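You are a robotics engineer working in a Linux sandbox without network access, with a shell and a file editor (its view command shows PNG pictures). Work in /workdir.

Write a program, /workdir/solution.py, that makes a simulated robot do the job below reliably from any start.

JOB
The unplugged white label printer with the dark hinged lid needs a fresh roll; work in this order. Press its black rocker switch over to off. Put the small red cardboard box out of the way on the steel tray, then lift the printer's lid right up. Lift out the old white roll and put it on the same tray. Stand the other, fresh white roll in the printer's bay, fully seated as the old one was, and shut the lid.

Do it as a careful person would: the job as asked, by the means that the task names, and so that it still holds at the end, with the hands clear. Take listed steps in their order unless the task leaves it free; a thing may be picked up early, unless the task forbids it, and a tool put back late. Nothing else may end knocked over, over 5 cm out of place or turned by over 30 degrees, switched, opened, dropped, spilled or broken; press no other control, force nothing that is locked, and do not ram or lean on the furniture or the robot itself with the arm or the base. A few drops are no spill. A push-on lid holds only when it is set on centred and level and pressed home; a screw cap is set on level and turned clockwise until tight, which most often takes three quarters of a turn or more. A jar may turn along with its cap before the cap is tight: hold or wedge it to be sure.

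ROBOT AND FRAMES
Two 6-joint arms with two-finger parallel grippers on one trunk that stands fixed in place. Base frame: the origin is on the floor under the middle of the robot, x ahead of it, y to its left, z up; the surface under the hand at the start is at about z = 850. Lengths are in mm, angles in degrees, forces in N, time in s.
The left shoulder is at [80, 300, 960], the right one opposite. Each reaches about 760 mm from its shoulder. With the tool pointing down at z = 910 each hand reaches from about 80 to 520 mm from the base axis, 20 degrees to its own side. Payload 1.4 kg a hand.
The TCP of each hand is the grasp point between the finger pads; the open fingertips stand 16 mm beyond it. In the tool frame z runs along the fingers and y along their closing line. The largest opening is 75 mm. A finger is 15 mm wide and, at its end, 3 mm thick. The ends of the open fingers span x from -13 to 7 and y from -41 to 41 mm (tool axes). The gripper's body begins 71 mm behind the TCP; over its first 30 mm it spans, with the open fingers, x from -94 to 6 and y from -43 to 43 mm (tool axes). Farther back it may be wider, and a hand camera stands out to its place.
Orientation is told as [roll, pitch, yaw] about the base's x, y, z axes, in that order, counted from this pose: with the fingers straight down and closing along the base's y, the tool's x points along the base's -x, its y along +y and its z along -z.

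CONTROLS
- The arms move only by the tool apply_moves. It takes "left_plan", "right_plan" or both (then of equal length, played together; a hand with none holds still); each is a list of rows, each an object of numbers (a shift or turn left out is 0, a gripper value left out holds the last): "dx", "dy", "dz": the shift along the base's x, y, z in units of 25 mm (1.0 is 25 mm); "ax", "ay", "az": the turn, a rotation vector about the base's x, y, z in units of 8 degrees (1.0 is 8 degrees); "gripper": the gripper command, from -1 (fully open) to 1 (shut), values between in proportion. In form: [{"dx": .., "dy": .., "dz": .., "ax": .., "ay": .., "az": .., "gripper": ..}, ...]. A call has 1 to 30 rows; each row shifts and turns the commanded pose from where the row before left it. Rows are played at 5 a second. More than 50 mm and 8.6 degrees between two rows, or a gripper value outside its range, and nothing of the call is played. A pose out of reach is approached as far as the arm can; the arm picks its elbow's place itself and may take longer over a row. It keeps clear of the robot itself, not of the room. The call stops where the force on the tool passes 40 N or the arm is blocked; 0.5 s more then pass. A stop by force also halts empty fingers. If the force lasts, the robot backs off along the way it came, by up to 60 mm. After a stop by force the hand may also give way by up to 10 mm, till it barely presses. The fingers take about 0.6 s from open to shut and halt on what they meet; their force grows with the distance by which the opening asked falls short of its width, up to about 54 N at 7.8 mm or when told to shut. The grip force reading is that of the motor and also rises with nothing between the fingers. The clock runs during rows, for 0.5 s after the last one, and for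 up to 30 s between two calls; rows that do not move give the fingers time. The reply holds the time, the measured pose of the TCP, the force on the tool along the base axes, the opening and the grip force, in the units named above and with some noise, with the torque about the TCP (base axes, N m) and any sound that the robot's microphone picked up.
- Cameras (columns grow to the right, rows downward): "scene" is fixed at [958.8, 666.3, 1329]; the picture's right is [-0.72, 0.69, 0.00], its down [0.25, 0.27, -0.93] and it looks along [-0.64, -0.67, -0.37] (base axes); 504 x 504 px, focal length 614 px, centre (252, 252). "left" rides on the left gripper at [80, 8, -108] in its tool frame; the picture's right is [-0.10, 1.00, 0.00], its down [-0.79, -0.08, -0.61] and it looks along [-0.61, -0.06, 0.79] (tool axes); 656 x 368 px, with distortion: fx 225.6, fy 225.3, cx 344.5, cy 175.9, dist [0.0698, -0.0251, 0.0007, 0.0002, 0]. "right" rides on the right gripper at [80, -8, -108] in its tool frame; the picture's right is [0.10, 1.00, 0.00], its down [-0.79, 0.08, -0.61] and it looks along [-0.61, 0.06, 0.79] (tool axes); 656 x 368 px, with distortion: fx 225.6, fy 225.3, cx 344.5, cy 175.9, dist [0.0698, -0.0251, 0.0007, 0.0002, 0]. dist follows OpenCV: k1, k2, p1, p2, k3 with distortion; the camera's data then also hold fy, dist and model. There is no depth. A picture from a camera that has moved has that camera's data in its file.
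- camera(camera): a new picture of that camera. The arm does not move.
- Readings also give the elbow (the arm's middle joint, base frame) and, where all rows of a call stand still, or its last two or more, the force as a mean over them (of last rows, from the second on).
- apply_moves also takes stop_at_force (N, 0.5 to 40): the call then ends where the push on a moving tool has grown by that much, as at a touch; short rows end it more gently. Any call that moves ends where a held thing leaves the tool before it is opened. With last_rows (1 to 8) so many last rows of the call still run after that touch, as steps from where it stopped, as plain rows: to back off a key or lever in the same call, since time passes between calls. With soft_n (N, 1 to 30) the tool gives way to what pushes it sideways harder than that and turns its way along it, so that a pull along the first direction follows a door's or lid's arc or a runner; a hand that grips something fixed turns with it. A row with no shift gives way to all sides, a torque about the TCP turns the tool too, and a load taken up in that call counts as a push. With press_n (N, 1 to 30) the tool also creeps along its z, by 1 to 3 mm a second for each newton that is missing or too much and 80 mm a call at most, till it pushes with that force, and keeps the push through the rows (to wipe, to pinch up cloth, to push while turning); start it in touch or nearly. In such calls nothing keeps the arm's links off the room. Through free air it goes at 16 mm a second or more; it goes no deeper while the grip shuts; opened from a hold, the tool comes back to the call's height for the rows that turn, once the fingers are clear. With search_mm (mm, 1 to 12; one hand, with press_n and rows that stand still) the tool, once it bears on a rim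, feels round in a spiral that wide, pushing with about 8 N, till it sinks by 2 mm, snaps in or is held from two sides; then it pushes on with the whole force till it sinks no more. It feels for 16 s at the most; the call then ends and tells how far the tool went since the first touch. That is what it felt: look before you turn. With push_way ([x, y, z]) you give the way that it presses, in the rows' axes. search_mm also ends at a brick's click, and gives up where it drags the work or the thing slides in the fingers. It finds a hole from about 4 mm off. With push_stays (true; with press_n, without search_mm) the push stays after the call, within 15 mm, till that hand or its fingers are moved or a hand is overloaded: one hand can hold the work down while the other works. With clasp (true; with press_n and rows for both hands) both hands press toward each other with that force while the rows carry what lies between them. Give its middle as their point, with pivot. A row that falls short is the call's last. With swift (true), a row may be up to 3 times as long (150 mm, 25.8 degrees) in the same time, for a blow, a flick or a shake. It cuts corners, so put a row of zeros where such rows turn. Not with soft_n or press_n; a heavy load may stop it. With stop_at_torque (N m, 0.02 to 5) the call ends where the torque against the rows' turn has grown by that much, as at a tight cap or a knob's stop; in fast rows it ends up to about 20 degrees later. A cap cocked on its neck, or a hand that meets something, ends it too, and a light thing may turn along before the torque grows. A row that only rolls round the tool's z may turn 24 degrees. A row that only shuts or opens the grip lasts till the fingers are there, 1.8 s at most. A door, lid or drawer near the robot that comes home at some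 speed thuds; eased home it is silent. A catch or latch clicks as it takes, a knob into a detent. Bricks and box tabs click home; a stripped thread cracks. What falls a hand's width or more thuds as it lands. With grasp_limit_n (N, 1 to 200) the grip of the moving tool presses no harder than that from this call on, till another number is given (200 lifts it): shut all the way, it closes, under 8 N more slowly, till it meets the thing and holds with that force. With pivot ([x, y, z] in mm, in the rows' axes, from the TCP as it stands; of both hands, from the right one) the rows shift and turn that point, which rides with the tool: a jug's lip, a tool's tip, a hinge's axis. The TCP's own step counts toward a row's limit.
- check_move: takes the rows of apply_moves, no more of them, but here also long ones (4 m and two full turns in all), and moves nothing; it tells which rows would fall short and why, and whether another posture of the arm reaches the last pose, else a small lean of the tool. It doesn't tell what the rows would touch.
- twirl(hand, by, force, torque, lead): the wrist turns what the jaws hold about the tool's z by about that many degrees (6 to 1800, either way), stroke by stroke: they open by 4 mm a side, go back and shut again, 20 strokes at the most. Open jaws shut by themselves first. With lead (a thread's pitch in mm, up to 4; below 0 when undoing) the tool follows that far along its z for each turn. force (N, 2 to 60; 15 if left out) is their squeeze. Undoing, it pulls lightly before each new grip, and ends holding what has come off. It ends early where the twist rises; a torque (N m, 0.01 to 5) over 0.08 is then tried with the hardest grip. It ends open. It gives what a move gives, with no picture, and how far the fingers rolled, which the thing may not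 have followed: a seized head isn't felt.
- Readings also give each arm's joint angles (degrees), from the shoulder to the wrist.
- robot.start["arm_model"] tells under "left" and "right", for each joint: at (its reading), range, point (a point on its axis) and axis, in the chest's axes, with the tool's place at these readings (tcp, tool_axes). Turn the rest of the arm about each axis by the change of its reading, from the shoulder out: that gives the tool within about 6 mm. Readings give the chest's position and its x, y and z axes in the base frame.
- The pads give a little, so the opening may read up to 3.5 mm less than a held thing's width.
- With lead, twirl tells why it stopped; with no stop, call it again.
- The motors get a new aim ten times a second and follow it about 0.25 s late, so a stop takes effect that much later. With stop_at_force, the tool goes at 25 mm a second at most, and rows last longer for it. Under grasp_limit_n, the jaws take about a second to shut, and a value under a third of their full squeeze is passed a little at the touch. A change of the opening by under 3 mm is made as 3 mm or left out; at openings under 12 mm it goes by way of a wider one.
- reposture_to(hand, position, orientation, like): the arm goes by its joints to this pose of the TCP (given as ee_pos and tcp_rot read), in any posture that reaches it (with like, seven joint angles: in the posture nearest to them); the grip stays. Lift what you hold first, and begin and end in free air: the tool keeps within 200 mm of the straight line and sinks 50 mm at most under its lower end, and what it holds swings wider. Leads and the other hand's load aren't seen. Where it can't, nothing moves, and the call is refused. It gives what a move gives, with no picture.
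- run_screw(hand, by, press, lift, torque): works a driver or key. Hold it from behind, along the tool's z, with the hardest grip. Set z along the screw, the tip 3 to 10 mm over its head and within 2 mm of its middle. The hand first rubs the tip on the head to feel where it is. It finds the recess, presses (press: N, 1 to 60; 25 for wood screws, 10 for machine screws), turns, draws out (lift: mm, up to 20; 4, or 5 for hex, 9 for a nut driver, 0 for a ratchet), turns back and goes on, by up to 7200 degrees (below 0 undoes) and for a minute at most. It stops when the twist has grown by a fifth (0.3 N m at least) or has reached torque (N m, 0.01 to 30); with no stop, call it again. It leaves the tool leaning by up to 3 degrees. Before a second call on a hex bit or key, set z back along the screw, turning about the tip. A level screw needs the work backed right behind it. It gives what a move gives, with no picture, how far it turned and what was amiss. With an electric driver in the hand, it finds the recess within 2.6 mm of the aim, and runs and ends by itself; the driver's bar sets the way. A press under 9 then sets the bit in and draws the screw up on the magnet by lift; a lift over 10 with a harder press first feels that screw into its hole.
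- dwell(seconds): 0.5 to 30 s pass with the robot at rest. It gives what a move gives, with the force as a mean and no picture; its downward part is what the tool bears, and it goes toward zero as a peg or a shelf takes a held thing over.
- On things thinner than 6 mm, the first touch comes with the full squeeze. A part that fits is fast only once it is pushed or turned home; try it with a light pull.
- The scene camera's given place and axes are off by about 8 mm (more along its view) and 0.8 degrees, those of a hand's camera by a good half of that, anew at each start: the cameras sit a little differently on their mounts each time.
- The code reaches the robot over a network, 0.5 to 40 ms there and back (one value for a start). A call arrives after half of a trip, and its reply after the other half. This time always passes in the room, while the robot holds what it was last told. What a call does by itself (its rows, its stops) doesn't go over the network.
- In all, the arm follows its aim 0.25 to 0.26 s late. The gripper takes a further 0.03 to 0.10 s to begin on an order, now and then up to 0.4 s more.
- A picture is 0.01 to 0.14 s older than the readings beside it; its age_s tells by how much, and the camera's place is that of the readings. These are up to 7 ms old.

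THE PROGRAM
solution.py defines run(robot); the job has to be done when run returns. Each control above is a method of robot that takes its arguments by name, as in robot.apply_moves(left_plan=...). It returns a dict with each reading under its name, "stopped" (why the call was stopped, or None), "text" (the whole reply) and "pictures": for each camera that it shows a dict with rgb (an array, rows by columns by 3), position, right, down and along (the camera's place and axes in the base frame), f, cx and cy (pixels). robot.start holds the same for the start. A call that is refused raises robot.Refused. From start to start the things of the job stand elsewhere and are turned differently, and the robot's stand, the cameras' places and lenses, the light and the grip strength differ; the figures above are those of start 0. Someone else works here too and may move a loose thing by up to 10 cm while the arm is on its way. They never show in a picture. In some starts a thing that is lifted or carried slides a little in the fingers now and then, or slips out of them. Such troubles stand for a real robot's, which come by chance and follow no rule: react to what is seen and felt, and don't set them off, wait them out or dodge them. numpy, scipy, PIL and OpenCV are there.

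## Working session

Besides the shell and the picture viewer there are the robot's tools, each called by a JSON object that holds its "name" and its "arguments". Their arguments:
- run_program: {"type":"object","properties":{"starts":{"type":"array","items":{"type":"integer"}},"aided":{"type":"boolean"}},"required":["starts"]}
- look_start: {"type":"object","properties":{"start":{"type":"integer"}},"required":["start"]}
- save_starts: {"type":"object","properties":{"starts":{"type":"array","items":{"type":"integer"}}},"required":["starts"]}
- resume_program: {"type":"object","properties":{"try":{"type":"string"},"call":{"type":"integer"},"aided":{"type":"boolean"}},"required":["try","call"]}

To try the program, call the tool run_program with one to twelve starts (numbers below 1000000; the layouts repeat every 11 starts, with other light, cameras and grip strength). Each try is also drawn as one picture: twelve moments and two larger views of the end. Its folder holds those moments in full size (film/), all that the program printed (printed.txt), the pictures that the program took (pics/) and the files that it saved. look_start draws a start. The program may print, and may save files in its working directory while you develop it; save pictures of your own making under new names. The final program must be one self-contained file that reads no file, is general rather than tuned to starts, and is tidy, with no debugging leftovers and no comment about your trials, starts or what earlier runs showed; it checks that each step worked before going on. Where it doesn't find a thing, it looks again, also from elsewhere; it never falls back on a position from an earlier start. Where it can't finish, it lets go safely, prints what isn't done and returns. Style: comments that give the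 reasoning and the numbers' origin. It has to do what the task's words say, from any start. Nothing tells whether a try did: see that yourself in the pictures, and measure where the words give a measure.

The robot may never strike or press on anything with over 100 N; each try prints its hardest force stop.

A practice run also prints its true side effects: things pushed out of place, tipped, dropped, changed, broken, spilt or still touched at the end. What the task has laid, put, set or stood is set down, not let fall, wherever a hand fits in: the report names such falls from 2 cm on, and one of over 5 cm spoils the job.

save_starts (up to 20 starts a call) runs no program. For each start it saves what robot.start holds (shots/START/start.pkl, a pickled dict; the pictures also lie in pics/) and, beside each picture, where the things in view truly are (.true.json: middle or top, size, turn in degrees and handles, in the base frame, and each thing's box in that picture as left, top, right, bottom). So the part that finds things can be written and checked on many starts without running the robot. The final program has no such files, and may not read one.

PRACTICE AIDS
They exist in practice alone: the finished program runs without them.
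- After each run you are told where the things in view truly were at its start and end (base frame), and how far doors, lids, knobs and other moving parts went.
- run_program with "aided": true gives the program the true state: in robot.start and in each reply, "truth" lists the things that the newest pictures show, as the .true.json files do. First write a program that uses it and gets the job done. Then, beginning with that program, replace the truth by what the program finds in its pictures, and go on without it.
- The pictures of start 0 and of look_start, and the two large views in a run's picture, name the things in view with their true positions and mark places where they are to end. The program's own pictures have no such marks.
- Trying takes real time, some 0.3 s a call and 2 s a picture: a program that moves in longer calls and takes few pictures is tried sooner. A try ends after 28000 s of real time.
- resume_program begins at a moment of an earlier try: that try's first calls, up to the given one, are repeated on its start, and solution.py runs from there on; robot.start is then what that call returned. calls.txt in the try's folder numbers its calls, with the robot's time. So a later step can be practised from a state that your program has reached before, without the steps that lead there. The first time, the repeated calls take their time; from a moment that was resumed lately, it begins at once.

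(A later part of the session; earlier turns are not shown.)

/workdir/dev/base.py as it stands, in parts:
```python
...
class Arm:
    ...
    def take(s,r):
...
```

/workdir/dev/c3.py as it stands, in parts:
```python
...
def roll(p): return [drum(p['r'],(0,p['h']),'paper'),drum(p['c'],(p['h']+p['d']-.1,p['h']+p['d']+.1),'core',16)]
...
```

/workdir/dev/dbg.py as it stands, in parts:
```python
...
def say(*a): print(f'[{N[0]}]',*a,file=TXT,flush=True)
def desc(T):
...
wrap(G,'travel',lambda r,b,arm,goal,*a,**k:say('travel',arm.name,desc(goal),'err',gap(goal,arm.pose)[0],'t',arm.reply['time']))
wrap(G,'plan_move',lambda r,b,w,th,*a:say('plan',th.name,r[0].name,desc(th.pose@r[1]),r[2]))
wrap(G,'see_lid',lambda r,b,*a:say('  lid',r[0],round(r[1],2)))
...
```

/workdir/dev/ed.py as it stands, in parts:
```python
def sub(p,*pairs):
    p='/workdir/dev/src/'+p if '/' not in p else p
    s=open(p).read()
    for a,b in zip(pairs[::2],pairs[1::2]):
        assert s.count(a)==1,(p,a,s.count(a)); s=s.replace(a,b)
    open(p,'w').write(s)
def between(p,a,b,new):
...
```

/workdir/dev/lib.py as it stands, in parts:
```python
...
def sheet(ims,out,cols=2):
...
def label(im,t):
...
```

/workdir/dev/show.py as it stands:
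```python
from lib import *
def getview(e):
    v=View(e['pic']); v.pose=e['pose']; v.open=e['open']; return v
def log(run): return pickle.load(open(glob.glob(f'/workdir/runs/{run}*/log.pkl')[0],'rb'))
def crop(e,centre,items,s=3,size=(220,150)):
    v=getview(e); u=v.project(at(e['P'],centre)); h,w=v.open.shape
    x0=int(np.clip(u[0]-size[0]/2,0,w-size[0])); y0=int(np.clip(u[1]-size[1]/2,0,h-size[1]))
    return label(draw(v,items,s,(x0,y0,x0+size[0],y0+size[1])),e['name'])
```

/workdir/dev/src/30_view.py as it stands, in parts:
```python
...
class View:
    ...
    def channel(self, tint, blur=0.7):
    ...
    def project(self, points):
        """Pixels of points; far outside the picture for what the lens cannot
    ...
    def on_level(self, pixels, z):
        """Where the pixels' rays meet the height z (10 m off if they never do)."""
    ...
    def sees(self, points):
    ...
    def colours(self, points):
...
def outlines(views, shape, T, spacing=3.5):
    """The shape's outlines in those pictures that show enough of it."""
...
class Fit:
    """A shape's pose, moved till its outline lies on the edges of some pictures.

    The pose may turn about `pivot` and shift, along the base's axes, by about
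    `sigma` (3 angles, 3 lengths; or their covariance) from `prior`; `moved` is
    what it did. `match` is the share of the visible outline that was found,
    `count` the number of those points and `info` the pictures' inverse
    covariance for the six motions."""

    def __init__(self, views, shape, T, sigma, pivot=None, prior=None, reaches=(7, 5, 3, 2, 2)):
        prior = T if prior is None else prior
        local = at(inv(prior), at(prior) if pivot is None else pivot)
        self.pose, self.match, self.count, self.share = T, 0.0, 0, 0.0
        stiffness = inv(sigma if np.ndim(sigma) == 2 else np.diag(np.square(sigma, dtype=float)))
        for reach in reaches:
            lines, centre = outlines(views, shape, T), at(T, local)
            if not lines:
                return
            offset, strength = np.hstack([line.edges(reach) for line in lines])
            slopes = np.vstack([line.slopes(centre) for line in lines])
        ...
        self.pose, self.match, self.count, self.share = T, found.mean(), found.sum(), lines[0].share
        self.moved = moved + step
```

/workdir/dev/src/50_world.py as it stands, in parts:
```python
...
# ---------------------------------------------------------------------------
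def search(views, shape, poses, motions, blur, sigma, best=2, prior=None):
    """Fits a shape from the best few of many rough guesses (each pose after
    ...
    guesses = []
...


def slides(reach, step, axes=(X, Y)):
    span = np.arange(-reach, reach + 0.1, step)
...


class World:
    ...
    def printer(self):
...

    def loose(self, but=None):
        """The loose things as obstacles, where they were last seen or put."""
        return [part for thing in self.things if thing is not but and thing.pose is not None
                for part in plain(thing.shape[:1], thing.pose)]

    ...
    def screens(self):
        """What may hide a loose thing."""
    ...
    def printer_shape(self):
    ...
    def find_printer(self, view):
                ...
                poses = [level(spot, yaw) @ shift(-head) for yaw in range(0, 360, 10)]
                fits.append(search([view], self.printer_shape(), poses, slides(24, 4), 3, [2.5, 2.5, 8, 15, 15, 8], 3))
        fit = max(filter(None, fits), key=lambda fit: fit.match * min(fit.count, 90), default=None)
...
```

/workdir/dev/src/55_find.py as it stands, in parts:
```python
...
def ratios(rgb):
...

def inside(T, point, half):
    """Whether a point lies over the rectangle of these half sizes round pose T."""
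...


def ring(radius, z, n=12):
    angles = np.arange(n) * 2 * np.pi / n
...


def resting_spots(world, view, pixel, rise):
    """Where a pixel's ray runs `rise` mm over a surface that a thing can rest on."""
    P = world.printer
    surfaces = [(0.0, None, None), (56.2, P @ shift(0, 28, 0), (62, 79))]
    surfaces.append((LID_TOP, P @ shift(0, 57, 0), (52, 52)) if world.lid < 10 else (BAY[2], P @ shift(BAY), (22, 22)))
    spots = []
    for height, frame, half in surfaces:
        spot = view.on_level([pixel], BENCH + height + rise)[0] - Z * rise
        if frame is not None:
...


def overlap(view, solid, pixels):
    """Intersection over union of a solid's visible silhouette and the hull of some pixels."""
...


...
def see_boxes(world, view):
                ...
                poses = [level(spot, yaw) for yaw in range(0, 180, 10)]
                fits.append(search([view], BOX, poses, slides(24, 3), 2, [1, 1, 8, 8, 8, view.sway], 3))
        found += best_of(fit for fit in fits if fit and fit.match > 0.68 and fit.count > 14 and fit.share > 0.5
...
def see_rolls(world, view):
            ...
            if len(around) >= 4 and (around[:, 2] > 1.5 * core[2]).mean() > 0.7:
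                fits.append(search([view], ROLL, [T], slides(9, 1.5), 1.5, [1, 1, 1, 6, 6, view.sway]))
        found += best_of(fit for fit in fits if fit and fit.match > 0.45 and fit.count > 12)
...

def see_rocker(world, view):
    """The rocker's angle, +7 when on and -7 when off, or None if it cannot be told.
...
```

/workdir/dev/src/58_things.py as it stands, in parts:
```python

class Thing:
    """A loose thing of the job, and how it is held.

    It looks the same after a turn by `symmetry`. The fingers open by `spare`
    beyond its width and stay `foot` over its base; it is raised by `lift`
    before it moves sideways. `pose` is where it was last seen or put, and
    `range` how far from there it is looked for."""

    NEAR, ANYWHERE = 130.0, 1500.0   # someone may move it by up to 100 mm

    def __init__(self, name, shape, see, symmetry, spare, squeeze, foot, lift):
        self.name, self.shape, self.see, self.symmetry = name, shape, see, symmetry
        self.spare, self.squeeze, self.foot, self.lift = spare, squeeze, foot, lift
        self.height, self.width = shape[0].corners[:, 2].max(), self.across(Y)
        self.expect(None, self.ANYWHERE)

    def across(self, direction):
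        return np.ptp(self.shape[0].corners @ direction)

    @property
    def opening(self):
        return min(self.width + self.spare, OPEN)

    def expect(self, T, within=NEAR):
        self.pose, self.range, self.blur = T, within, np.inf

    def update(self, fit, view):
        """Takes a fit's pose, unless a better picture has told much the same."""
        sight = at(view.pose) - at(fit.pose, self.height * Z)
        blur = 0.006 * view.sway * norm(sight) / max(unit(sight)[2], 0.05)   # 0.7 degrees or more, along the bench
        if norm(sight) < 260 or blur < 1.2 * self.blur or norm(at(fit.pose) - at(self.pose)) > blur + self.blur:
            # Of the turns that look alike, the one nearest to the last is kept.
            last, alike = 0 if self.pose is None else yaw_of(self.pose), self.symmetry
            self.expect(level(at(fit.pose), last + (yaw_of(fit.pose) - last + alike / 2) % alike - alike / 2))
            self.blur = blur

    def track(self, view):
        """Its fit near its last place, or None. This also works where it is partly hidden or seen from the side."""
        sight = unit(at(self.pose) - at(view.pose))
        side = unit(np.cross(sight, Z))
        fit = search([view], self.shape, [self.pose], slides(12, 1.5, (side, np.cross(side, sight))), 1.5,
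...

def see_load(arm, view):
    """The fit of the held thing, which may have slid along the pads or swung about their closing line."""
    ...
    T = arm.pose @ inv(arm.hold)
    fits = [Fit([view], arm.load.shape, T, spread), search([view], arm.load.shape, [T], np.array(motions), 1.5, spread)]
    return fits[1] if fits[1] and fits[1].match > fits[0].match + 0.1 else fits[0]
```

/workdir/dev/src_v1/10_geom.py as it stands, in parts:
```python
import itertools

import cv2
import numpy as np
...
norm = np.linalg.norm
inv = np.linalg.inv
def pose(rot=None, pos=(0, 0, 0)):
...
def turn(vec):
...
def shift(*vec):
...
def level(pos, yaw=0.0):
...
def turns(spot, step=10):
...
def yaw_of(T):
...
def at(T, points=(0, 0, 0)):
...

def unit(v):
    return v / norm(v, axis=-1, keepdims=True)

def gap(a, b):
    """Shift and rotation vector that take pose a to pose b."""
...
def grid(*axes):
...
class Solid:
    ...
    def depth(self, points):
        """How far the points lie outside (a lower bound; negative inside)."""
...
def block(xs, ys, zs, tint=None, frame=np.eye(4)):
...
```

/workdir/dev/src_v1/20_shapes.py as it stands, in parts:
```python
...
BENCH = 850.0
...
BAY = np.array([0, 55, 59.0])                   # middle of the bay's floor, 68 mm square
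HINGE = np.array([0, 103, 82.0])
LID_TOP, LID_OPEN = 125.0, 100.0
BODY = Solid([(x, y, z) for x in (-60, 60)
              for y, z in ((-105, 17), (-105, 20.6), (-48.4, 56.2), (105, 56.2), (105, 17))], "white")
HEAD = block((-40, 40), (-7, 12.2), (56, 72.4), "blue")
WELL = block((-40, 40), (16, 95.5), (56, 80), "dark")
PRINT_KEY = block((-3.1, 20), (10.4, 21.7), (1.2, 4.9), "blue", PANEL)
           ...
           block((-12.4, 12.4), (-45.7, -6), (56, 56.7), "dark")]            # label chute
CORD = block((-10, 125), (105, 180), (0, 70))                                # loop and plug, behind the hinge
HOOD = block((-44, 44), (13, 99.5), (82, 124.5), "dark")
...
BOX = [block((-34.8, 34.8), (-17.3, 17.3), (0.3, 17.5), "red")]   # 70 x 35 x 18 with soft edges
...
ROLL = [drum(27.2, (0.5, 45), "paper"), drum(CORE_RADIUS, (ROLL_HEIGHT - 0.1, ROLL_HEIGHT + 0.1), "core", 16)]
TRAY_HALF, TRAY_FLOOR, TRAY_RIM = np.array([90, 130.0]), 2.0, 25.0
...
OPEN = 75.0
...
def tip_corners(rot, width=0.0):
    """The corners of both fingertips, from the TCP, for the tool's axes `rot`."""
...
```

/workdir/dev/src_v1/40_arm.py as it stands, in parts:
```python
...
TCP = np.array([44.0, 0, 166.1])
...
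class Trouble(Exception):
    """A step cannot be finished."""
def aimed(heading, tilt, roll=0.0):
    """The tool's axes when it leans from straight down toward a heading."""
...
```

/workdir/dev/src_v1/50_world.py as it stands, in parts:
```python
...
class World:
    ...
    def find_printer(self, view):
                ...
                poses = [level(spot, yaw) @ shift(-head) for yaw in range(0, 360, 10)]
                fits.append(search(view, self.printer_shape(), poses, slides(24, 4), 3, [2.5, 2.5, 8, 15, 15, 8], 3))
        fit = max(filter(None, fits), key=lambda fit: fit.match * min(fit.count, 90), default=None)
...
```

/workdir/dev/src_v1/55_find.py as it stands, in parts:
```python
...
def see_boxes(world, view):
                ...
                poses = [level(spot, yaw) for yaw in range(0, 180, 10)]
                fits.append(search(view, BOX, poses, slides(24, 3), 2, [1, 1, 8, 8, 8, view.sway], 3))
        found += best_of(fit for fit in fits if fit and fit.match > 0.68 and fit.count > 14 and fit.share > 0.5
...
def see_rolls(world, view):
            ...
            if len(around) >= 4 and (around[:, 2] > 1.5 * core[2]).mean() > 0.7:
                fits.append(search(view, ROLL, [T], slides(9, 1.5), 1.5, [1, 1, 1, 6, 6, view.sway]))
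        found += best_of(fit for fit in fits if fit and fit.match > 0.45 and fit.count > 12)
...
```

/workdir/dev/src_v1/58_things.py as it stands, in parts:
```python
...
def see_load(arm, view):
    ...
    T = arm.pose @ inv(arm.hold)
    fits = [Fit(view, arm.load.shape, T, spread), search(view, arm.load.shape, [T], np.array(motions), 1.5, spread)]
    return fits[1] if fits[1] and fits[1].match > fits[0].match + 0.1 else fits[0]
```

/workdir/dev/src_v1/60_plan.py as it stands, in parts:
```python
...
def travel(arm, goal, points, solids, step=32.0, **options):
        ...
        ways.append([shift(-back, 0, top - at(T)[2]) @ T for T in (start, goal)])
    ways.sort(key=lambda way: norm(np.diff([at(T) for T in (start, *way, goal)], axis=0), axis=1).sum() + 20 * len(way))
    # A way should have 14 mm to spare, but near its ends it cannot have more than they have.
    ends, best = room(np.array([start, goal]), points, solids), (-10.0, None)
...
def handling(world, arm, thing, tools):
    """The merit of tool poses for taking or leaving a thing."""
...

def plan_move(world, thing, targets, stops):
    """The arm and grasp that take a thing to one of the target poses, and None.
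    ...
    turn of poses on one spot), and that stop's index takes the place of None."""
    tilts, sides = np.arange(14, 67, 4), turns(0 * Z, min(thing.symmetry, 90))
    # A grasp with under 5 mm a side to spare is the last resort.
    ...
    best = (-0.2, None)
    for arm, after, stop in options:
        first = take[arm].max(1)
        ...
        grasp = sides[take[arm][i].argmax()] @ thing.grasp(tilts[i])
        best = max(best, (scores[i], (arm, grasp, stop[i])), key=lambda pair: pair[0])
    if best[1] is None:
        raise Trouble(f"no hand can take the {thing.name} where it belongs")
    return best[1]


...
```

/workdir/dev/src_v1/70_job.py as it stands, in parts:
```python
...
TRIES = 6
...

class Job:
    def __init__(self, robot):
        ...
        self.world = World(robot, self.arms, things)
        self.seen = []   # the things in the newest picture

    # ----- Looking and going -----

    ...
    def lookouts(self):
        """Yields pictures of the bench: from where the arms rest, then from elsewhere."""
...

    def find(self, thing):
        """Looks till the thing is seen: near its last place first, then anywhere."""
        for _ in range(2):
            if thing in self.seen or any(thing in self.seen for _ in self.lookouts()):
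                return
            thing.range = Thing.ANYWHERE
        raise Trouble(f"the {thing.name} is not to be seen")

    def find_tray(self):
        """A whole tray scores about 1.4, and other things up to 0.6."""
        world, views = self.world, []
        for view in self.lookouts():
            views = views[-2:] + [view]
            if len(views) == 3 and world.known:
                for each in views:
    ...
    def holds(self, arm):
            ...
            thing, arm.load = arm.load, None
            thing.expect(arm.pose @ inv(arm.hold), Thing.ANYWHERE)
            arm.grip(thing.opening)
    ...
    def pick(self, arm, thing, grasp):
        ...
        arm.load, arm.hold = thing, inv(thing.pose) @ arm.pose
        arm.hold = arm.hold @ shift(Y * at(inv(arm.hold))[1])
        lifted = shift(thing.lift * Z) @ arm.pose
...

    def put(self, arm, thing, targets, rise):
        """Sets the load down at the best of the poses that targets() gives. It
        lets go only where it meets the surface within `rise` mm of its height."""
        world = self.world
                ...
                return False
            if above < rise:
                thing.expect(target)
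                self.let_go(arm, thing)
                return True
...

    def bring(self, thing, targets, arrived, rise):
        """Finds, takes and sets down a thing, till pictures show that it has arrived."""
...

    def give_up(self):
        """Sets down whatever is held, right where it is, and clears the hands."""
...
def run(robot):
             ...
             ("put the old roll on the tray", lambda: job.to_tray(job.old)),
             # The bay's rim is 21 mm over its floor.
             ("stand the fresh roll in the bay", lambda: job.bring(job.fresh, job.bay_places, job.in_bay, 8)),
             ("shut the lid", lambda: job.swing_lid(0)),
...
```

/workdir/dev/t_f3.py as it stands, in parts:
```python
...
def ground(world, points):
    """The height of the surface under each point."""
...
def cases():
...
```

View /tmp/v.png

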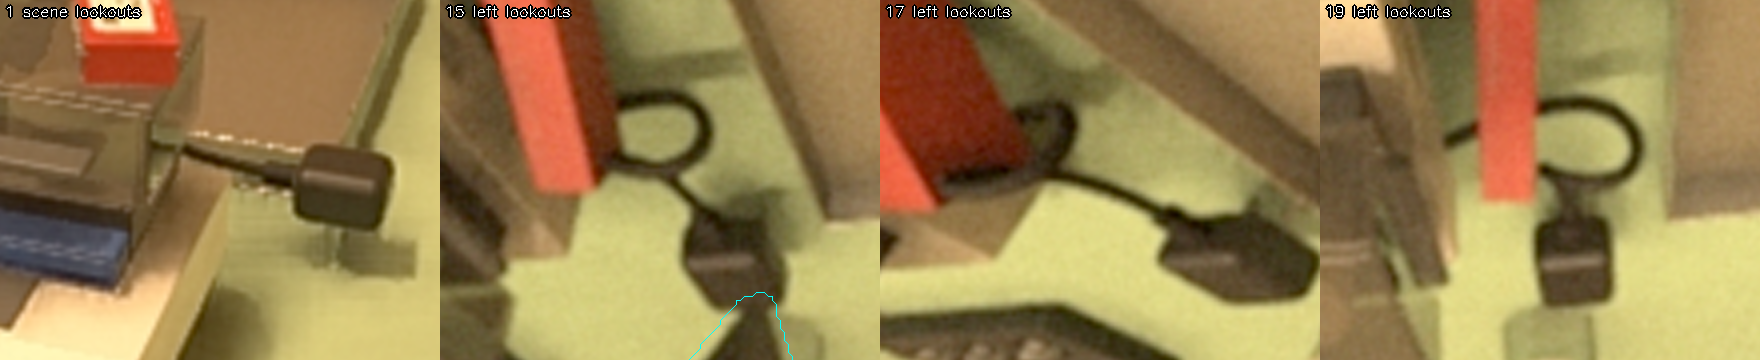

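```bash
cd /workdir/dev; cat > /tmp/e.py <<'E'
import sys; sys.path.insert(0,'/workdir/dev')
from ed import *
sub('10_geom.py','''def gap(a, b):''','''def crosswise(sight):
    """Two unit vectors across a line of sight."""
    side = unit(np.cross(sight, Z + 1e-6 * X))
    return np.stack([side, np.cross(side, unit(sight))], -2)


def gap(a, b):''')
sub('20_shapes.py','''LID_TOP, LID_OPEN = 125.0, 100.0''','''DECK, BAY_RIM, LID_TOP, LID_OPEN = 56.2, 80.0, 125.0, 100.0''',
'''(-48.4, 56.2), (105, 56.2)''','''(-48.4, DECK), (105, DECK)''','''(16, 95.5), (56, 80), "dark")''','''(16, 95.5), (56, BAY_RIM), "dark")''',
'block((-10, 125), (105, 180), (0, 70))                                # loop','block((0, 125), (105, 180), (0, 70))                                  # loop')
sub('50_world.py','''if thing is not but and thing.pose is not None
''','''if thing is not but and not thing.lost and thing.pose is not None
''',
'''    def loose(self, but=None):''','''    def ground(self, points):
        """The height at which a thing rests with its middle over each point."""
        x, y, _ = at(inv(self.printer), points).T
        heights = np.where((abs(x) < 62) & (abs(y) < 107), np.interp(y, (-105, -48.4), (20.6, DECK)), 0)
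        if self.tray is not None:
            heights[inside(self.tray, points, TRAY_HALF)] = TRAY_FLOOR
        tops = [(52, LID_TOP)] if self.lid < 10 else [(40, BAY_RIM), (24, BAY[2])]
        for half, height in tops:
            heights[inside(self.printer @ shift(BAY), points, half)] = height
        return BENCH + heights

    def loose(self, but=None):''')
between('55_find.py','def inside(','def ring(','')
sub('10_geom.py','''def unit(v):''','''def inside(T, points, half):
    """Whether points lie over the rectangle of these half sizes round pose T."""
    return (abs(at(inv(T), points)[..., :2]) < half).all(-1)


def unit(v):''')
between('55_find.py','def resting_spots(','def overlap(','''def resting_spots(world, view, pixel, rise):
    """Where a pixel's ray runs `rise` mm over a surface that a thing can rest on."""
    heights = BENCH + np.array([0, TRAY_FLOOR, DECK, BAY[2], LID_TOP])
    spots = np.array([view.on_level([pixel], height + rise)[0] - Z * rise for height in heights])
    return spots[(abs(world.ground(spots) - heights) < 0.5) & inside(shift(550 * X), spots, (250, 650))]


''')
sub('55_find.py','''def see_rocker(''','''def patches(views, spots, tint):
    """How much each spot stands out in a tint from what lies 40 mm round it;
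    that is beyond the box and a roll, however they lie."""
    def tone(view, radius):
        pixels = view.project(spots[:, None] + ring(radius, 0, 16)[:, :2] @ crosswise(spots - at(view.pose)))
        return map_coordinates(view.channel(tint, 1.5), [pixels[..., 1], pixels[..., 0]], order=1, mode="nearest")

    scores = []
    for view in views:
        middle = np.mean([tone(view, radius) for radius in (4, 9, 14)], (0, 2))
        scores.append((np.clip((middle[:, None] - tone(view, 40)) / 4, -0.3, 1).mean(1) - 0.3) * view.sees(spots))
    return np.mean(scores, 0)


def see_fallen(world, views, thing):
    """The pose of a thing that may lie any way up, or None. One picture allows
    many poses, so it is fitted to several at once."""
    last = at(world.printer if thing.pose is None else thing.pose)
    spots = grid(range(320, 780, 7), range(-600, 601, 7), (0,))
    spots[:, 2] = world.ground(spots)
    for view in views:
        view.others = world.screens() + world.loose()
    middles = spots + thing.middle + 4 * Z
    scores = patches(views, middles, thing.shape[0].tint) - norm(spots - last, axis=1) / 1000
    for other in world.loose():
        scores[other.depth(middles) < 20] = -np.inf
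    best = (0, None)
    for _ in range(3):
        spot = spots[scores.argmax()]
        scores[norm(spots - spot, axis=1) < 35] = -np.inf
        poses = [T @ thing.resting(*lean) for lean in thing.tumbles for T in turns(spot, 20)]
        for T in guesses(views, thing.shape, poses, slides(20, 4), 2)[:6]:
            T = Fit(views, thing.shape, T, [12, 12, 12, 15, 15, 8], at(T, thing.middle), reaches=(7, 5, 4, 3, 2, 2)).pose
            # Each picture may be off a little. A true outline is found for nine
            # tenths or more, and the farther off it lies, the more of it is asked for.
            fits = [Fit([view], thing.shape, T, [1, 1, 1, 1.5, 1.5, 1.5], reaches=(3, 2)) for view in views]
            evidence = sum(fit.count - 2 * fit.missed for fit in fits) - 45 - norm(at(T) - last) / 6
            best = max(best, (evidence, T), key=lambda pair: pair[0])
    return best[1]


def free_spots(world, views, near):
    """The few spots, near a point and the robot, that have 55 mm of bare bench all round."""
    spots = grid(range(390, 541, 15), range(-480, 481, 60), (BENCH,))
    points = (spots[:, None] + np.vstack([ring(55, 0, 16), ring(30, 0, 8), 0 * Z])).reshape(-1, 3)
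    votes = sum(view.sees(points) * np.sign(ratios(view.colours(points))[0] - 0.9) for view in views)
    spots = spots[(votes > 0).reshape(len(spots), -1).all(1)]
    spots = spots[np.unique(spots[:, 1], return_index=True)[1]]
    return spots[np.argsort(norm(spots - near, axis=1))[:5]]


def see_rocker(''')
sub('30_view.py','''    `count` the number of those points and `info` the pictures' inverse
    covariance for the six motions."""''','''    `count` the number of those points, `missed` that of the others and `info`
    the pictures' inverse covariance for the six motions."""''',
'self.pose, self.match, self.count, self.share = T, 0.0, 0, 0.0','self.pose, self.match, self.count, self.missed, self.share = T, 0.0, 0, 0, 0.0',
'self.moved = moved + step','self.missed, self.moved = len(found) - self.count, moved + step')
between('50_world.py','def search(','def slides(','''def guesses(views, shape, poses, motions, blur):
    """Each pose after the motion that suits it best, the best poses first."""
    found = []
    for T in poses:
        lines = outlines(views, shape, T, 6)
        if lines:
            scores = sum(line.scores(motions, blur) * min(1, 0.5 + line.share) for line in lines)
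            found.append((scores.max(), motions[scores.argmax()] @ T))
    return [T for _, T in sorted(found, key=lambda pair: -pair[0])]


def search(view, shape, poses, motions, blur, sigma, best=2, prior=None):
    """Fits a shape from the best few guesses and returns the best fit, or None."""
    fits = [Fit([view], shape, T, sigma, prior=prior) for T in guesses([view], shape, poses, motions, blur)[:best]]
    return max(fits, key=lambda fit: fit.match, default=None)


''')
sub('50_world.py','search([view], self.printer_shape()','search(view, self.printer_shape()')
sub('55_find.py','search([view], BOX','search(view, BOX','search([view], ROLL','search(view, ROLL')
sub('58_things.py','search([view], arm','search(view, arm')
between('58_things.py','class Thing:','def see_load(','''class Thing:
    """A loose thing of the job, and how it is held.

    Upright, it looks the same after a turn by `symmetry`; the fingers then stay
    `foot` over its base. It is raised by `lift` before it moves sideways. It can
    also be held `along` to either side of its middle, and `tumbles` are rough
    leans (about x, then y) for all the ways it can lie. `pose` is where it was
    last seen or put; it is `lost` when it may have come to lie anyhow."""

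    NEAR = 130.0   # someone may move it by up to 100 mm
    SPARE = 16.0   # the fingers open by this much beyond its width

    def __init__(self, name, shape, see, symmetry, squeeze, foot, lift, along, tumbles):
        self.name, self.shape, self.see, self.symmetry = name, shape, see, symmetry
        self.squeeze, self.foot, self.lift, self.along, self.tumbles = squeeze, foot, lift, along, tumbles
        self.middle, self.width = shape[0].corners.mean(0), self.across(Y)
        self.expect(None)

    def across(self, direction):
        return np.ptp(self.shape[0].corners @ direction)

    @property
    def opening(self):
        return min(self.width + self.SPARE, OPEN)

    @property
    def askew(self):
        return self.pose is not None and self.pose[2, 2] < 0.99   # by 8 degrees or more

    def expect(self, T, lost=False):
        self.pose, self.lost, self.blur = T, lost, np.inf

    def found(self, T):
        """Takes the pose in which it has come to lie; a roll's y axis is made level."""
        if self.symmetry < 90:
            y = unit(np.cross(T[:3, 2], Z if abs(T[2, 2]) < 0.97 else X))
            T = pose(np.c_[np.cross(y, T[:3, 2]), y, T[:3, 2]], at(T))
        self.expect(T)
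        if not self.askew:
            self.expect(level(at(T, self.middle) - self.middle, yaw_of(T)))

    def update(self, fit, view):
        """Takes a fit's pose, unless a better picture has told much the same."""
        sight = at(view.pose) - at(fit.pose, 2 * self.middle)
        blur = 0.006 * view.sway * norm(sight) / max(unit(sight)[2], 0.05)   # 0.7 degrees or more, along the bench
        if norm(sight) < 260 or blur < 1.2 * self.blur or norm(at(fit.pose) - at(self.pose)) > blur + self.blur:
            # Of the turns that look alike, the one nearest to the last is kept.
            last, alike = 0 if self.pose is None else yaw_of(self.pose), self.symmetry
            upright = level(at(fit.pose), last + (yaw_of(fit.pose) - last + alike / 2) % alike - alike / 2)
            self.pose, self.blur = fit.pose if self.askew else upright, blur

    def track(self, view):
        """Its fit near its last place, or None. This also works where it is partly hidden or seen from the side."""
        lean = 3 if self.askew else 1
        fit = search(view, self.shape, [self.pose], slides(12, 1.5, crosswise(at(self.pose) - at(view.pose))), 1.5,
                     [lean, lean, 4, 5, 5, view.sway], prior=self.pose)
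        return fit if fit and fit.match > 0.78 and fit.count > 15 else None

    def doubt(self, fit):
        """Below 1 if a fit can be this thing: the farther off, the better it has to match."""
        distance = self.NEAR if self.pose is None else norm(at(fit.pose) - at(self.pose))
        return np.inf if distance > self.NEAR else 1 - fit.match + 0.5 * distance / self.NEAR

    def alike(self, T):
        """The poses in which it is the same as at the upright pose T."""
        return np.array([T @ level(0 * Z, yaw) for yaw in range(0, 360, self.symmetry)])

    def resting(self, about_x, about_y):
        """Its pose when it leans like this on the ground, with its middle over the origin."""
        T = pose(turn(Y * about_y) @ turn(X * about_x)) @ shift(-self.middle)
        return shift(-Z * at(T, self.shape[0].corners)[:, 2].min()) @ T

    def grasp(self, tilt):
        """The tool in the upright thing's frame; the pads bear 6 mm beyond the TCP."""
        rot = aimed(0, tilt)
        return pose(rot, (-6 * rot[0, 2], 0, self.foot - tip_corners(rot)[:, 2].min()))

    def grasps(self, line):
        """Tools in its frame that come from above, as it lies, and close along
        one of its axes; and how far each is off its middle."""
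        down, tools, off = unit(line * (self.pose[2, :3] @ line) - self.pose[2, :3]), [], []
        slides = (0,) if self.along @ line else (-1, 0, 1)
        for sign, tilt, slide, rise in grid((1, -1), range(-60, 61, 8), slides, (0, 6)):
            z, pads = turn(line * tilt) @ down, slide * self.along - rise * down
            tools.append(pose(np.c_[np.cross(sign * line, z), sign * line, z], self.middle + pads - 6 * z))
            off.append(norm(pads))
        return np.array(tools), np.array(off)


def red_box():
    # Card dents, so it is held lightly.
    return Thing("red box", BOX, see_boxes, symmetry=180, squeeze=15, foot=4, lift=20,
                 along=22 * X, tumbles=grid(range(0, 180, 45), range(0, 90, 27)))


def label_roll(name):
    # The bay is 21 mm deep, so a roll is held by its upper half.
    return Thing(name, ROLL, see_rolls, symmetry=5, squeeze=25, foot=25.5, lift=32,
                 along=10 * Z, tumbles=grid((0,), range(0, 181, 30)))


def notice(world, view):
    """Updates the loose things that a picture shows, and returns them."""
    astray = [arm.load for arm in world.arms] + [thing for thing in world.things if thing.lost]
    view.others = world.screens()
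    tracks = {thing: thing.track(view) for thing in world.things if thing.pose is not None}
    seen = {thing: fit for thing, fit in tracks.items() if fit and thing.askew}
    for see in (see_boxes, see_rolls):
        kin = [thing for thing in world.things if thing.see is see]
        # A camera less than 11 degrees over a thing's top cannot tell by itself how far off that is.
        fits = [fit for fit in see(world, view) if unit(at(view.pose) - at(fit.pose, 2 * kin[0].middle))[2] > 0.19]
        fits += filter(None, map(tracks.get, kin))
        while fits and kin:
            fit, thing = min(itertools.product(fits, kin), key=lambda pair: pair[1].doubt(pair[0]))
            if thing.doubt(fit) > 1:
                break
            fits = [other for other in fits if norm(at(other.pose) - at(fit.pose)) > 45]
            kin.remove(thing)
            if not thing.askew:
                seen[thing] = fit
    view.others, seen = [], {thing: fit for thing, fit in seen.items() if thing not in astray}
    for thing, fit in seen.items():
        thing.update(fit, view)
    return list(seen)


''')
sub('60_plan.py','''    ways.sort(key=lambda way: norm(np.diff([at(T) for T in (start, *way, goal)], axis=0), axis=1).sum() + 20 * len(way))
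''','''
    def cost(way):
        """A load should stay over the bench, whose edge is toward the robot."""
        spots = np.array([at(T) for T in (start, *way, goal)])
        out = spots[[0, -1], 0].min() - spots[:, 0].min() if arm.load else 0
        return norm(np.diff(spots, axis=0), axis=1).sum() + 20 * len(way) + 4 * out

    ways.sort(key=cost)
''')
between('60_plan.py','def plan_move(','    tilts, sides','''def plan_move(world, thing, places, stop):
    """A plan for an upright thing, or None: an arm, a grasp, and the function
    that gives the poses to set it down in. That is `places`, unless no one grasp
    does it well and it can wait for another at `stop`, a spot on the printer."""
    targets, stops = places(), None if stop is None else world.printer @ turns(stop)
''')
sub('60_plan.py','''    for arm, after, stop in options:''','''    for arm, after, turn_at_stop in options:''',
'''(arm, grasp, stop[i])), key=lambda pair: pair[0])
    if best[1] is None:
        raise Trouble(f"no hand can take the {thing.name} where it belongs")
    return best[1]
''','''(arm, grasp, turn_at_stop[i])), key=lambda pair: pair[0])
    if best[1] is None:
        return None
    arm, grasp, i = best[1]
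    return arm, grasp, places if i is None else lambda: thing.alike(world.printer @ turns(stop)[i])


def plan_rescue(world, thing, refuges):
    """Such a plan for a thing that lies askew or in a tight place. `refuges` are
    the functions to choose from, each with what speaks against it."""
    takes = []
    for line in (X, Y, Z):
        if abs(thing.pose[2, :3] @ line) < 0.65:   # the closing line is within 40 degrees of level
            thing.width, (tools, off) = thing.across(line), thing.grasps(line)
            for arm in world.arms:
                scores = handling(world, arm, thing, thing.pose @ tools) - off / 200 - 0.9 * (thing.width > OPEN - 10)
                takes += [(score, arm, tool) for score, tool in zip(scores, tools)]
    takes.sort(key=lambda take: -take[0])
    best = (-0.5, None)
    for places, against in refuges:
        targets = places()
        for score, arm, tool in takes:
            if score < -0.1 or min(score, 0.8) - against <= best[0]:
                break
            thing.width = thing.across(tool[:3, 1])
            score = min(score, 0.8, handling(world, arm, thing, targets @ tool).max(initial=-1))
            if score > -0.1:
                best = max(best, (score - against, (arm, tool, places)), key=lambda pair: pair[0])
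    return best[1]
''')
between('70_job.py','    def find(self, thing):','    def find_tray(','''    def find(self, thing):
        """Looks till the thing is seen: as and near where it was, then anyhow and anywhere."""
        if thing in self.seen or not (thing.lost or thing.askew) and any(thing in self.seen for _ in self.lookouts()):
            return
        thing.lost, self.views = True, []
        for view in self.lookouts():
            self.views.append(view)
            T = see_fallen(self.world, self.views, thing) if len(self.views) in (3, 5, 9) else None
            if T is not None:
                thing.found(T)
                return
        raise Trouble(f"the {thing.name} is not to be seen")

''')
sub('70_job.py','''        self.seen = []   # the things in the newest picture
''','''        self.seen = []    # the things in the newest picture
        self.views = []   # the pictures of the last search for a fallen thing
''','thing.expect(arm.pose @ inv(arm.hold), Thing.ANYWHERE)','thing.expect(arm.pose @ inv(arm.hold), lost=True)',
'shift(Y * at(inv(arm.hold))[1])','shift(Y * at(inv(arm.hold), thing.middle)[1])',
'''    def put(self, arm, thing, targets, rise):
        """Sets the load down at the best of the poses that targets() gives. It
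        lets go only where it meets the surface within `rise` mm of its height."""''','''    def put(self, arm, thing, targets):
        """Sets the load down at the best of the poses that targets() gives. It
        lets go only where it meets the surface at about the height expected."""''',
'''            if above < rise:
                thing.expect(target)
''','''            # The bay's rim is 21 mm over its floor, and the tray's 23.
            if above < (8 if inside(world.printer, at(target), 105) else 15):
                thing.expect(target)
                thing.lost = thing.askew   # it will tip or roll
''')
between('70_job.py','    def bring(','    def give_up(','''    def bring(self, thing, places, refuges, arrived):
        """Finds, takes and sets down a thing, till pictures show that it has arrived."""
        world, set_down = self.world, False
        for _ in range(2 * TRIES):
            self.find(thing)
            if set_down and arrived():
                return
            # Where a thing can wait for the other hand or a new grasp.
            stop = (0, 57, LID_TOP) if world.lid < 10 else BAY if thing is self.old else None
            plan = not thing.askew and plan_move(world, thing, places, stop) or plan_rescue(world, thing, refuges())
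            if not plan:
                break
            arm, grasp, targets = plan
            set_down = self.pick(arm, thing, grasp) and self.put(arm, thing, targets)
        if thing.lost or not arrived():
            raise Trouble(f"no hand gets the {thing.name} where it belongs")

    def to_tray(self, thing):
        world = self.world

        def places(leans=((0, 0),), step=10):
            """Spots 55 mm or more inside the tray's walls, and clear of what lies there."""
            spots = at(world.tray, grid((-34, 0, 34), (-72, -45, 45, 72), (TRAY_FLOOR,)))
            others = [at(other.pose, other.middle) for other in world.things if other is not thing and other.pose is not None]
            return rests(thing, [spot for spot in spots if all(norm(spot - other) > 75 for other in others)], leans, step)

        def refuges():
            """What has fallen is better left flat or upright, but may lie on any side."""
            sides = [(0, 90), (0, -90)] + ([(90, 0), (-90, 0)] if thing is self.box else [])
            return [(places, 0), (partial(places, [(0, 180)], 20), 0.1), (partial(places, sides, 20), 0.3)]

        self.bring(thing, places, refuges, lambda: inside(world.tray, at(thing.pose, thing.middle), TRAY_HALF - 8))

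    def to_bay(self, roll):
        world = self.world

        def refuges():
            """A fallen roll is stood up on the bench first. It rights itself from a lean
            of under 50 degrees; if no hand can turn it that far, it is laid down handier."""
            spots = free_spots(world, self.views, at(roll.pose))
            stands = [(partial(rests, roll, spots, [(0, lean), (0, -lean)], 15), lean / 100) for lean in (0, 14, 28)]
            lying = rests(roll, spots, [(0, -90), (0, -105), (0, -75)], 15)
            return stands + [(lambda: lying[lying[:, 0, 2] < -0.8], 0.7)]

        def seated():
            return not roll.askew and (abs(at(inv(world.printer), at(roll.pose)) - BAY) < (12, 12, 5)).all()

        self.bring(roll, lambda: world.printer @ turns(BAY, 5), refuges, seated)

''')
sub('70_job.py','''             # The bay's rim is 21 mm over its floor.
''','','job.bring(job.fresh, job.bay_places, job.in_bay, 8)','job.to_bay(job.fresh)',
'''class Job:''','''def rests(thing, spots, leans, step):
    """A thing's poses on some spots, in each lean and every `step` degrees of heading."""
    return np.reshape([turns(spot, step) @ thing.resting(*lean) for spot in spots for lean in leans], (-1, 4, 4))


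class Job:''')
sub('10_geom.py','import itertools\n','import itertools\nfrom functools import partial\n')
sub('/workdir/dev/dbg.py',"say('plan',th.name,r[0].name,desc(th.pose@r[1]),r[2]))","say('plan',th.name,r and (r[0].name,desc(th.pose@r[1]),len(r[2]()))))\nwrap(G,'plan_rescue',lambda r,b,w,th,*a:say('plan rescue',th.name,r and (r[0].name,desc(th.pose@r[1]),r[1][:3,1],sorted(set(np.degrees(np.arccos(r[2]()[:,2,2])).round().tolist()))),f'{time.time()-b:.0f}s'),lambda *a:time.time())\nwrap(G,'see_fallen',lambda r,b,w,v,th:say('  fallen',th.name,len(v),None if r is None else (at(r,th.middle),r[:3,2]*10),[(t['centre'],t['tilt']) for t in TR.get('last') or [] if t['name'] in('label roll','spare parts box')],f'{time.time()-b:.0f}s'),lambda *a:time.time())")
E
python3 /tmp/e.py; cat > t_f7.py <<'E'
from t_f3 import cases
from c2 import *
import sys; acc={}
for r,i,e,v,W,th,c in cases():
    if sys.argv[1] not in th.name: continue
    acc.setdefault(r,[]).append(v); views=acc[r]
    if len(views) not in (3,5,9) or r in acc.get('done',[]): continue
    fr=label_roll('f'); fr.pose=e['things']['fresh roll']; W.things=[fr,th]; th.lost=True
    t0=time.time(); T=see_fallen(W,views,th)
    print(r[9:],len(views),None if T is None else (at(T,th.middle)-c,T[:3,2]*10),round(time.time()-t0,1),flush=True)
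    if T is not None:
        acc.setdefault('done',[]).append(r); th.found(T); pickle.dump((W.printer,W.lid,W.tray,th.name,th.pose,fr.pose),open(f'/tmp/fallen_{r}.pkl','wb'))
        print('   spots',free_spots(W,views,at(T))[:,:2].tolist(),'P',at(W.printer))
E
(python3 t_f7.py roll > /tmp/a.txt 2>&1 & python3 t_f7.py box > /tmp/b.txt 2>&1; wait); cat /tmp/a.txt /tmp/b.txt; cat /tmp/t_plan.py
```

```text
3 3 None 9.8
3 5 (array([0.1, 1.1, 1.4]), array([ 4.7, -0.1,  8.8])) 15.8
   spots [[465.0, -300.0], [480.0, -360.0], [450.0, -420.0], [450.0, -480.0], [525.0, 480.0]] P [516.6 -88.8 850. ]
6 3 (array([-1.3,  0.2,  1.2]), array([-10. ,  -0.1,  -0.2])) 6.6
   spots [[510.0, -240.0], [510.0, -300.0], [495.0, -480.0], [510.0, 480.0]] P [568.2 -87.4 850. ]
100 3 None 6.9
100 5 (array([11. , -6.7,  1.2]), array([10. , -0.3,  0.2])) 17.5
   spots [[420.0, -240.0], [420.0, -300.0], [420.0, -360.0], [420.0, -420.0], [420.0, -480.0]] P [476.5 -90.5 850. ]
0 3 None 7.1
0 5 None 13.0
0 9 (array([ 3.5,  1.7, -0.6]), array([ 6.1,  7.9, -0.2])) 19.0
   spots [[465.0, 480.0]] P [516.5 -40.6 850. ]
2 3 None 7.2
2 5 (array([-0.7,  0.3,  1.3]), array([-0.3, -3.7,  9.3])) 13.3
   spots [[465.0, -300.0], [480.0, 360.0], [465.0, -360.0], [480.0, 420.0], [480.0, -420.0]] P [ 529.7 -140.6  850. ]
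9 3 None 6.5
9 5 (array([-1.6, -0. ,  0.9]), array([1.6, 9.9, 0.4])) 8.4
   spots [[525.0, -300.0], [540.0, -420.0], [540.0, -480.0]] P [520.  -90.4 850. ]
5 3 None 8.5
import sys,time; sys.path.insert(0,'/workdir/dev')
from c2 import *
class A(Arm):
    def __init__(s,name): s.name=name; s.side=1 if name=='left' else -1; s.error=np.zeros(12); s.load=None
def desc(T):
    z=T[:3,2]; h=np.degrees(np.arctan2(z[1],z[0])); t=np.degrees(np.arccos(-z[2])); r=rotvec(aimed(h,t).T@T[:3,:3])[2]; return f'h{h:.0f} t{t:.0f} r{r:.0f}'
def turns(spot,step=10): return np.array([level(spot,yaw) for yaw in range(0,360,step)])
for i in range(11):
    tr=truth(i); W=FW(tr['P']); W.arms=[A('left'),A('right')]; I=np.eye(4)
    box,old,fresh=red_box(),label_roll('old'),label_roll('fresh'); W.things=[box,old,fresh]
    box.pose=tp(tr['spare parts box'],I); fresh.pose=level(at(tp(tr['fresh'],I))); W.tray=level((*tr['steel tray']['centre'][:2],850),tr['steel tray']['yaw'])
    t0=time.time(); a,T=plan_press(W); out=[f'{i} P{at(W.printer)[:2]} press {a.name} {desc(PANEL@T)}']
    def tray(th): return W.tray@np.vstack([turns(s) for s in grid((-34,0,34),(-72,-45,45,72),(2,)) if all(o is th or o.pose is None or norm(at(o.pose)-at(W.tray,s))>75 for o in W.things)])
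    def go(th,targets,stops):
        for _ in range(3):
            a,G,stop=plan_move(W,th,targets(),stops); tk=handling(W,a,th,np.array([th.pose@G]))[0]; d=desc(th.pose@G); f=vantage(W,a,backed(th.pose@G,HOVER),th.opening); d+=' far '+('NONE' if f is None else desc(f))
            c=targets() if stop is None else th.alike(stops[stop])
            m=handling(W,a,th,c@G); th.pose=c[m.argmax()]; out.append(f'{th.name} {a.name} {d} {tk:.2f} -> {"stop" if stop is not None else ""} {desc(th.pose@G)} {m.max():.2f}')
            if stop is None: break
    go(box,lambda:tray(box),W.printer@turns((0,57,LID_TOP)))
    a,T=plan_cage(W); out.append(f'lid {a.name} {desc(T)}'); W.lid=100
    old.pose=W.printer@shift(BAY); go(old,lambda:tray(old),None)
    go(fresh,lambda:W.printer@turns(BAY,5),None)
    print('\n    '.join(out),round(time.time()-t0,1))
```

```bash
cd /workdir/dev; cat > t_f8.py <<'E'
from t_f3 import cases
from c2 import *
acc={}
for r,i,e,v,W,th,c in cases(): acc.setdefault(r,[]).append(v)
xs,ys=np.arange(330,700,3),np.arange(-600,600,3); pts=grid(xs,ys,(850,)); ims=[]
for r in ['016_start0','016_start9','016_start6']:
    for v in acc[r][:3]:
        g=ratios(v.colours(pts))[0]; s=v.sees(pts)
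        im=cv2.applyColorMap(np.clip((g-0.7)/0.4*255,0,255).astype(np.uint8).reshape(len(xs),-1),cv2.COLORMAP_JET); im[~s.reshape(len(xs),-1)]=0
        ims.append(label(im[::-1,::-1].copy(),r))
sheet(ims,'/tmp/v.png',3)
E
python3 t_f8.py
```

```text
(no output)
```

View /tmp/v.png

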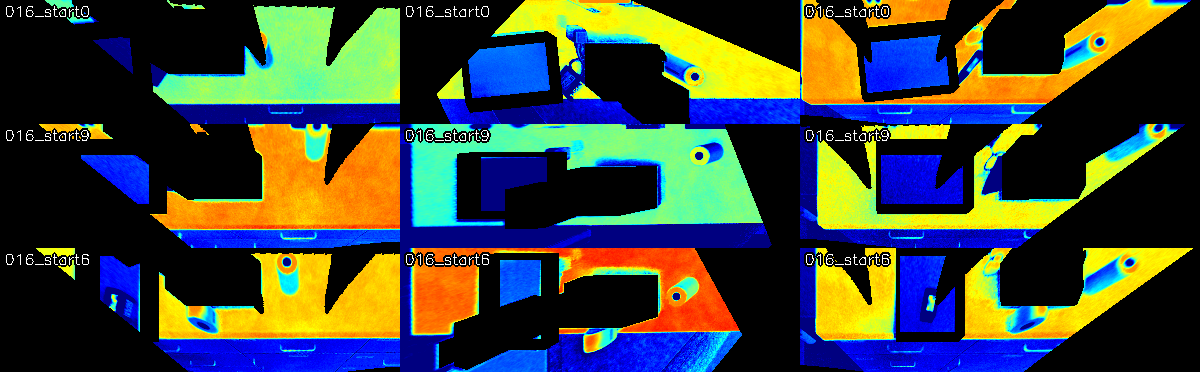

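```bash
cd /workdir/dev; cat > t_cast.py <<'E'
from show import *
spots=grid(range(450,651,10),range(-500,501,10),(850,)); A=[]
for f in sorted(glob.glob('/workdir/runs/01[2-6]*/log.pkl')):
    L=pickle.load(open(f,'rb')); row=[]
    for e in L[:3]:
        v=getview(e); c=v.colours(spots[v.sees(spots)]); g,b=ratios(c); p=np.percentile(g,(50,75,90)); k=g>p[1]-0.02
        row.append((p[1],p[1]-p[0],p[2]-p[1],np.median(b[k]),np.median(c[k,0])))
    A+=row
A=np.array(A); np.set_printoptions(precision=3); print(len(A)); print(np.percentile(A,(0,5,25,50,75,95,100),axis=0))
E
python3 t_cast.py
```

```text
78
[[  0.847   0.009   0.      0.401 142.874]
 [  0.927   0.014   0.005   0.455 159.463]
 [  0.952   0.022   0.007   0.478 178.714]
 [  0.965   0.045   0.009   0.488 189.176]
 [  0.978   0.108   0.012   0.5   202.323]
 [  1.006   0.159   0.015   0.529 231.967]
 [  1.021   0.167   0.021   0.546 254.648]]
```

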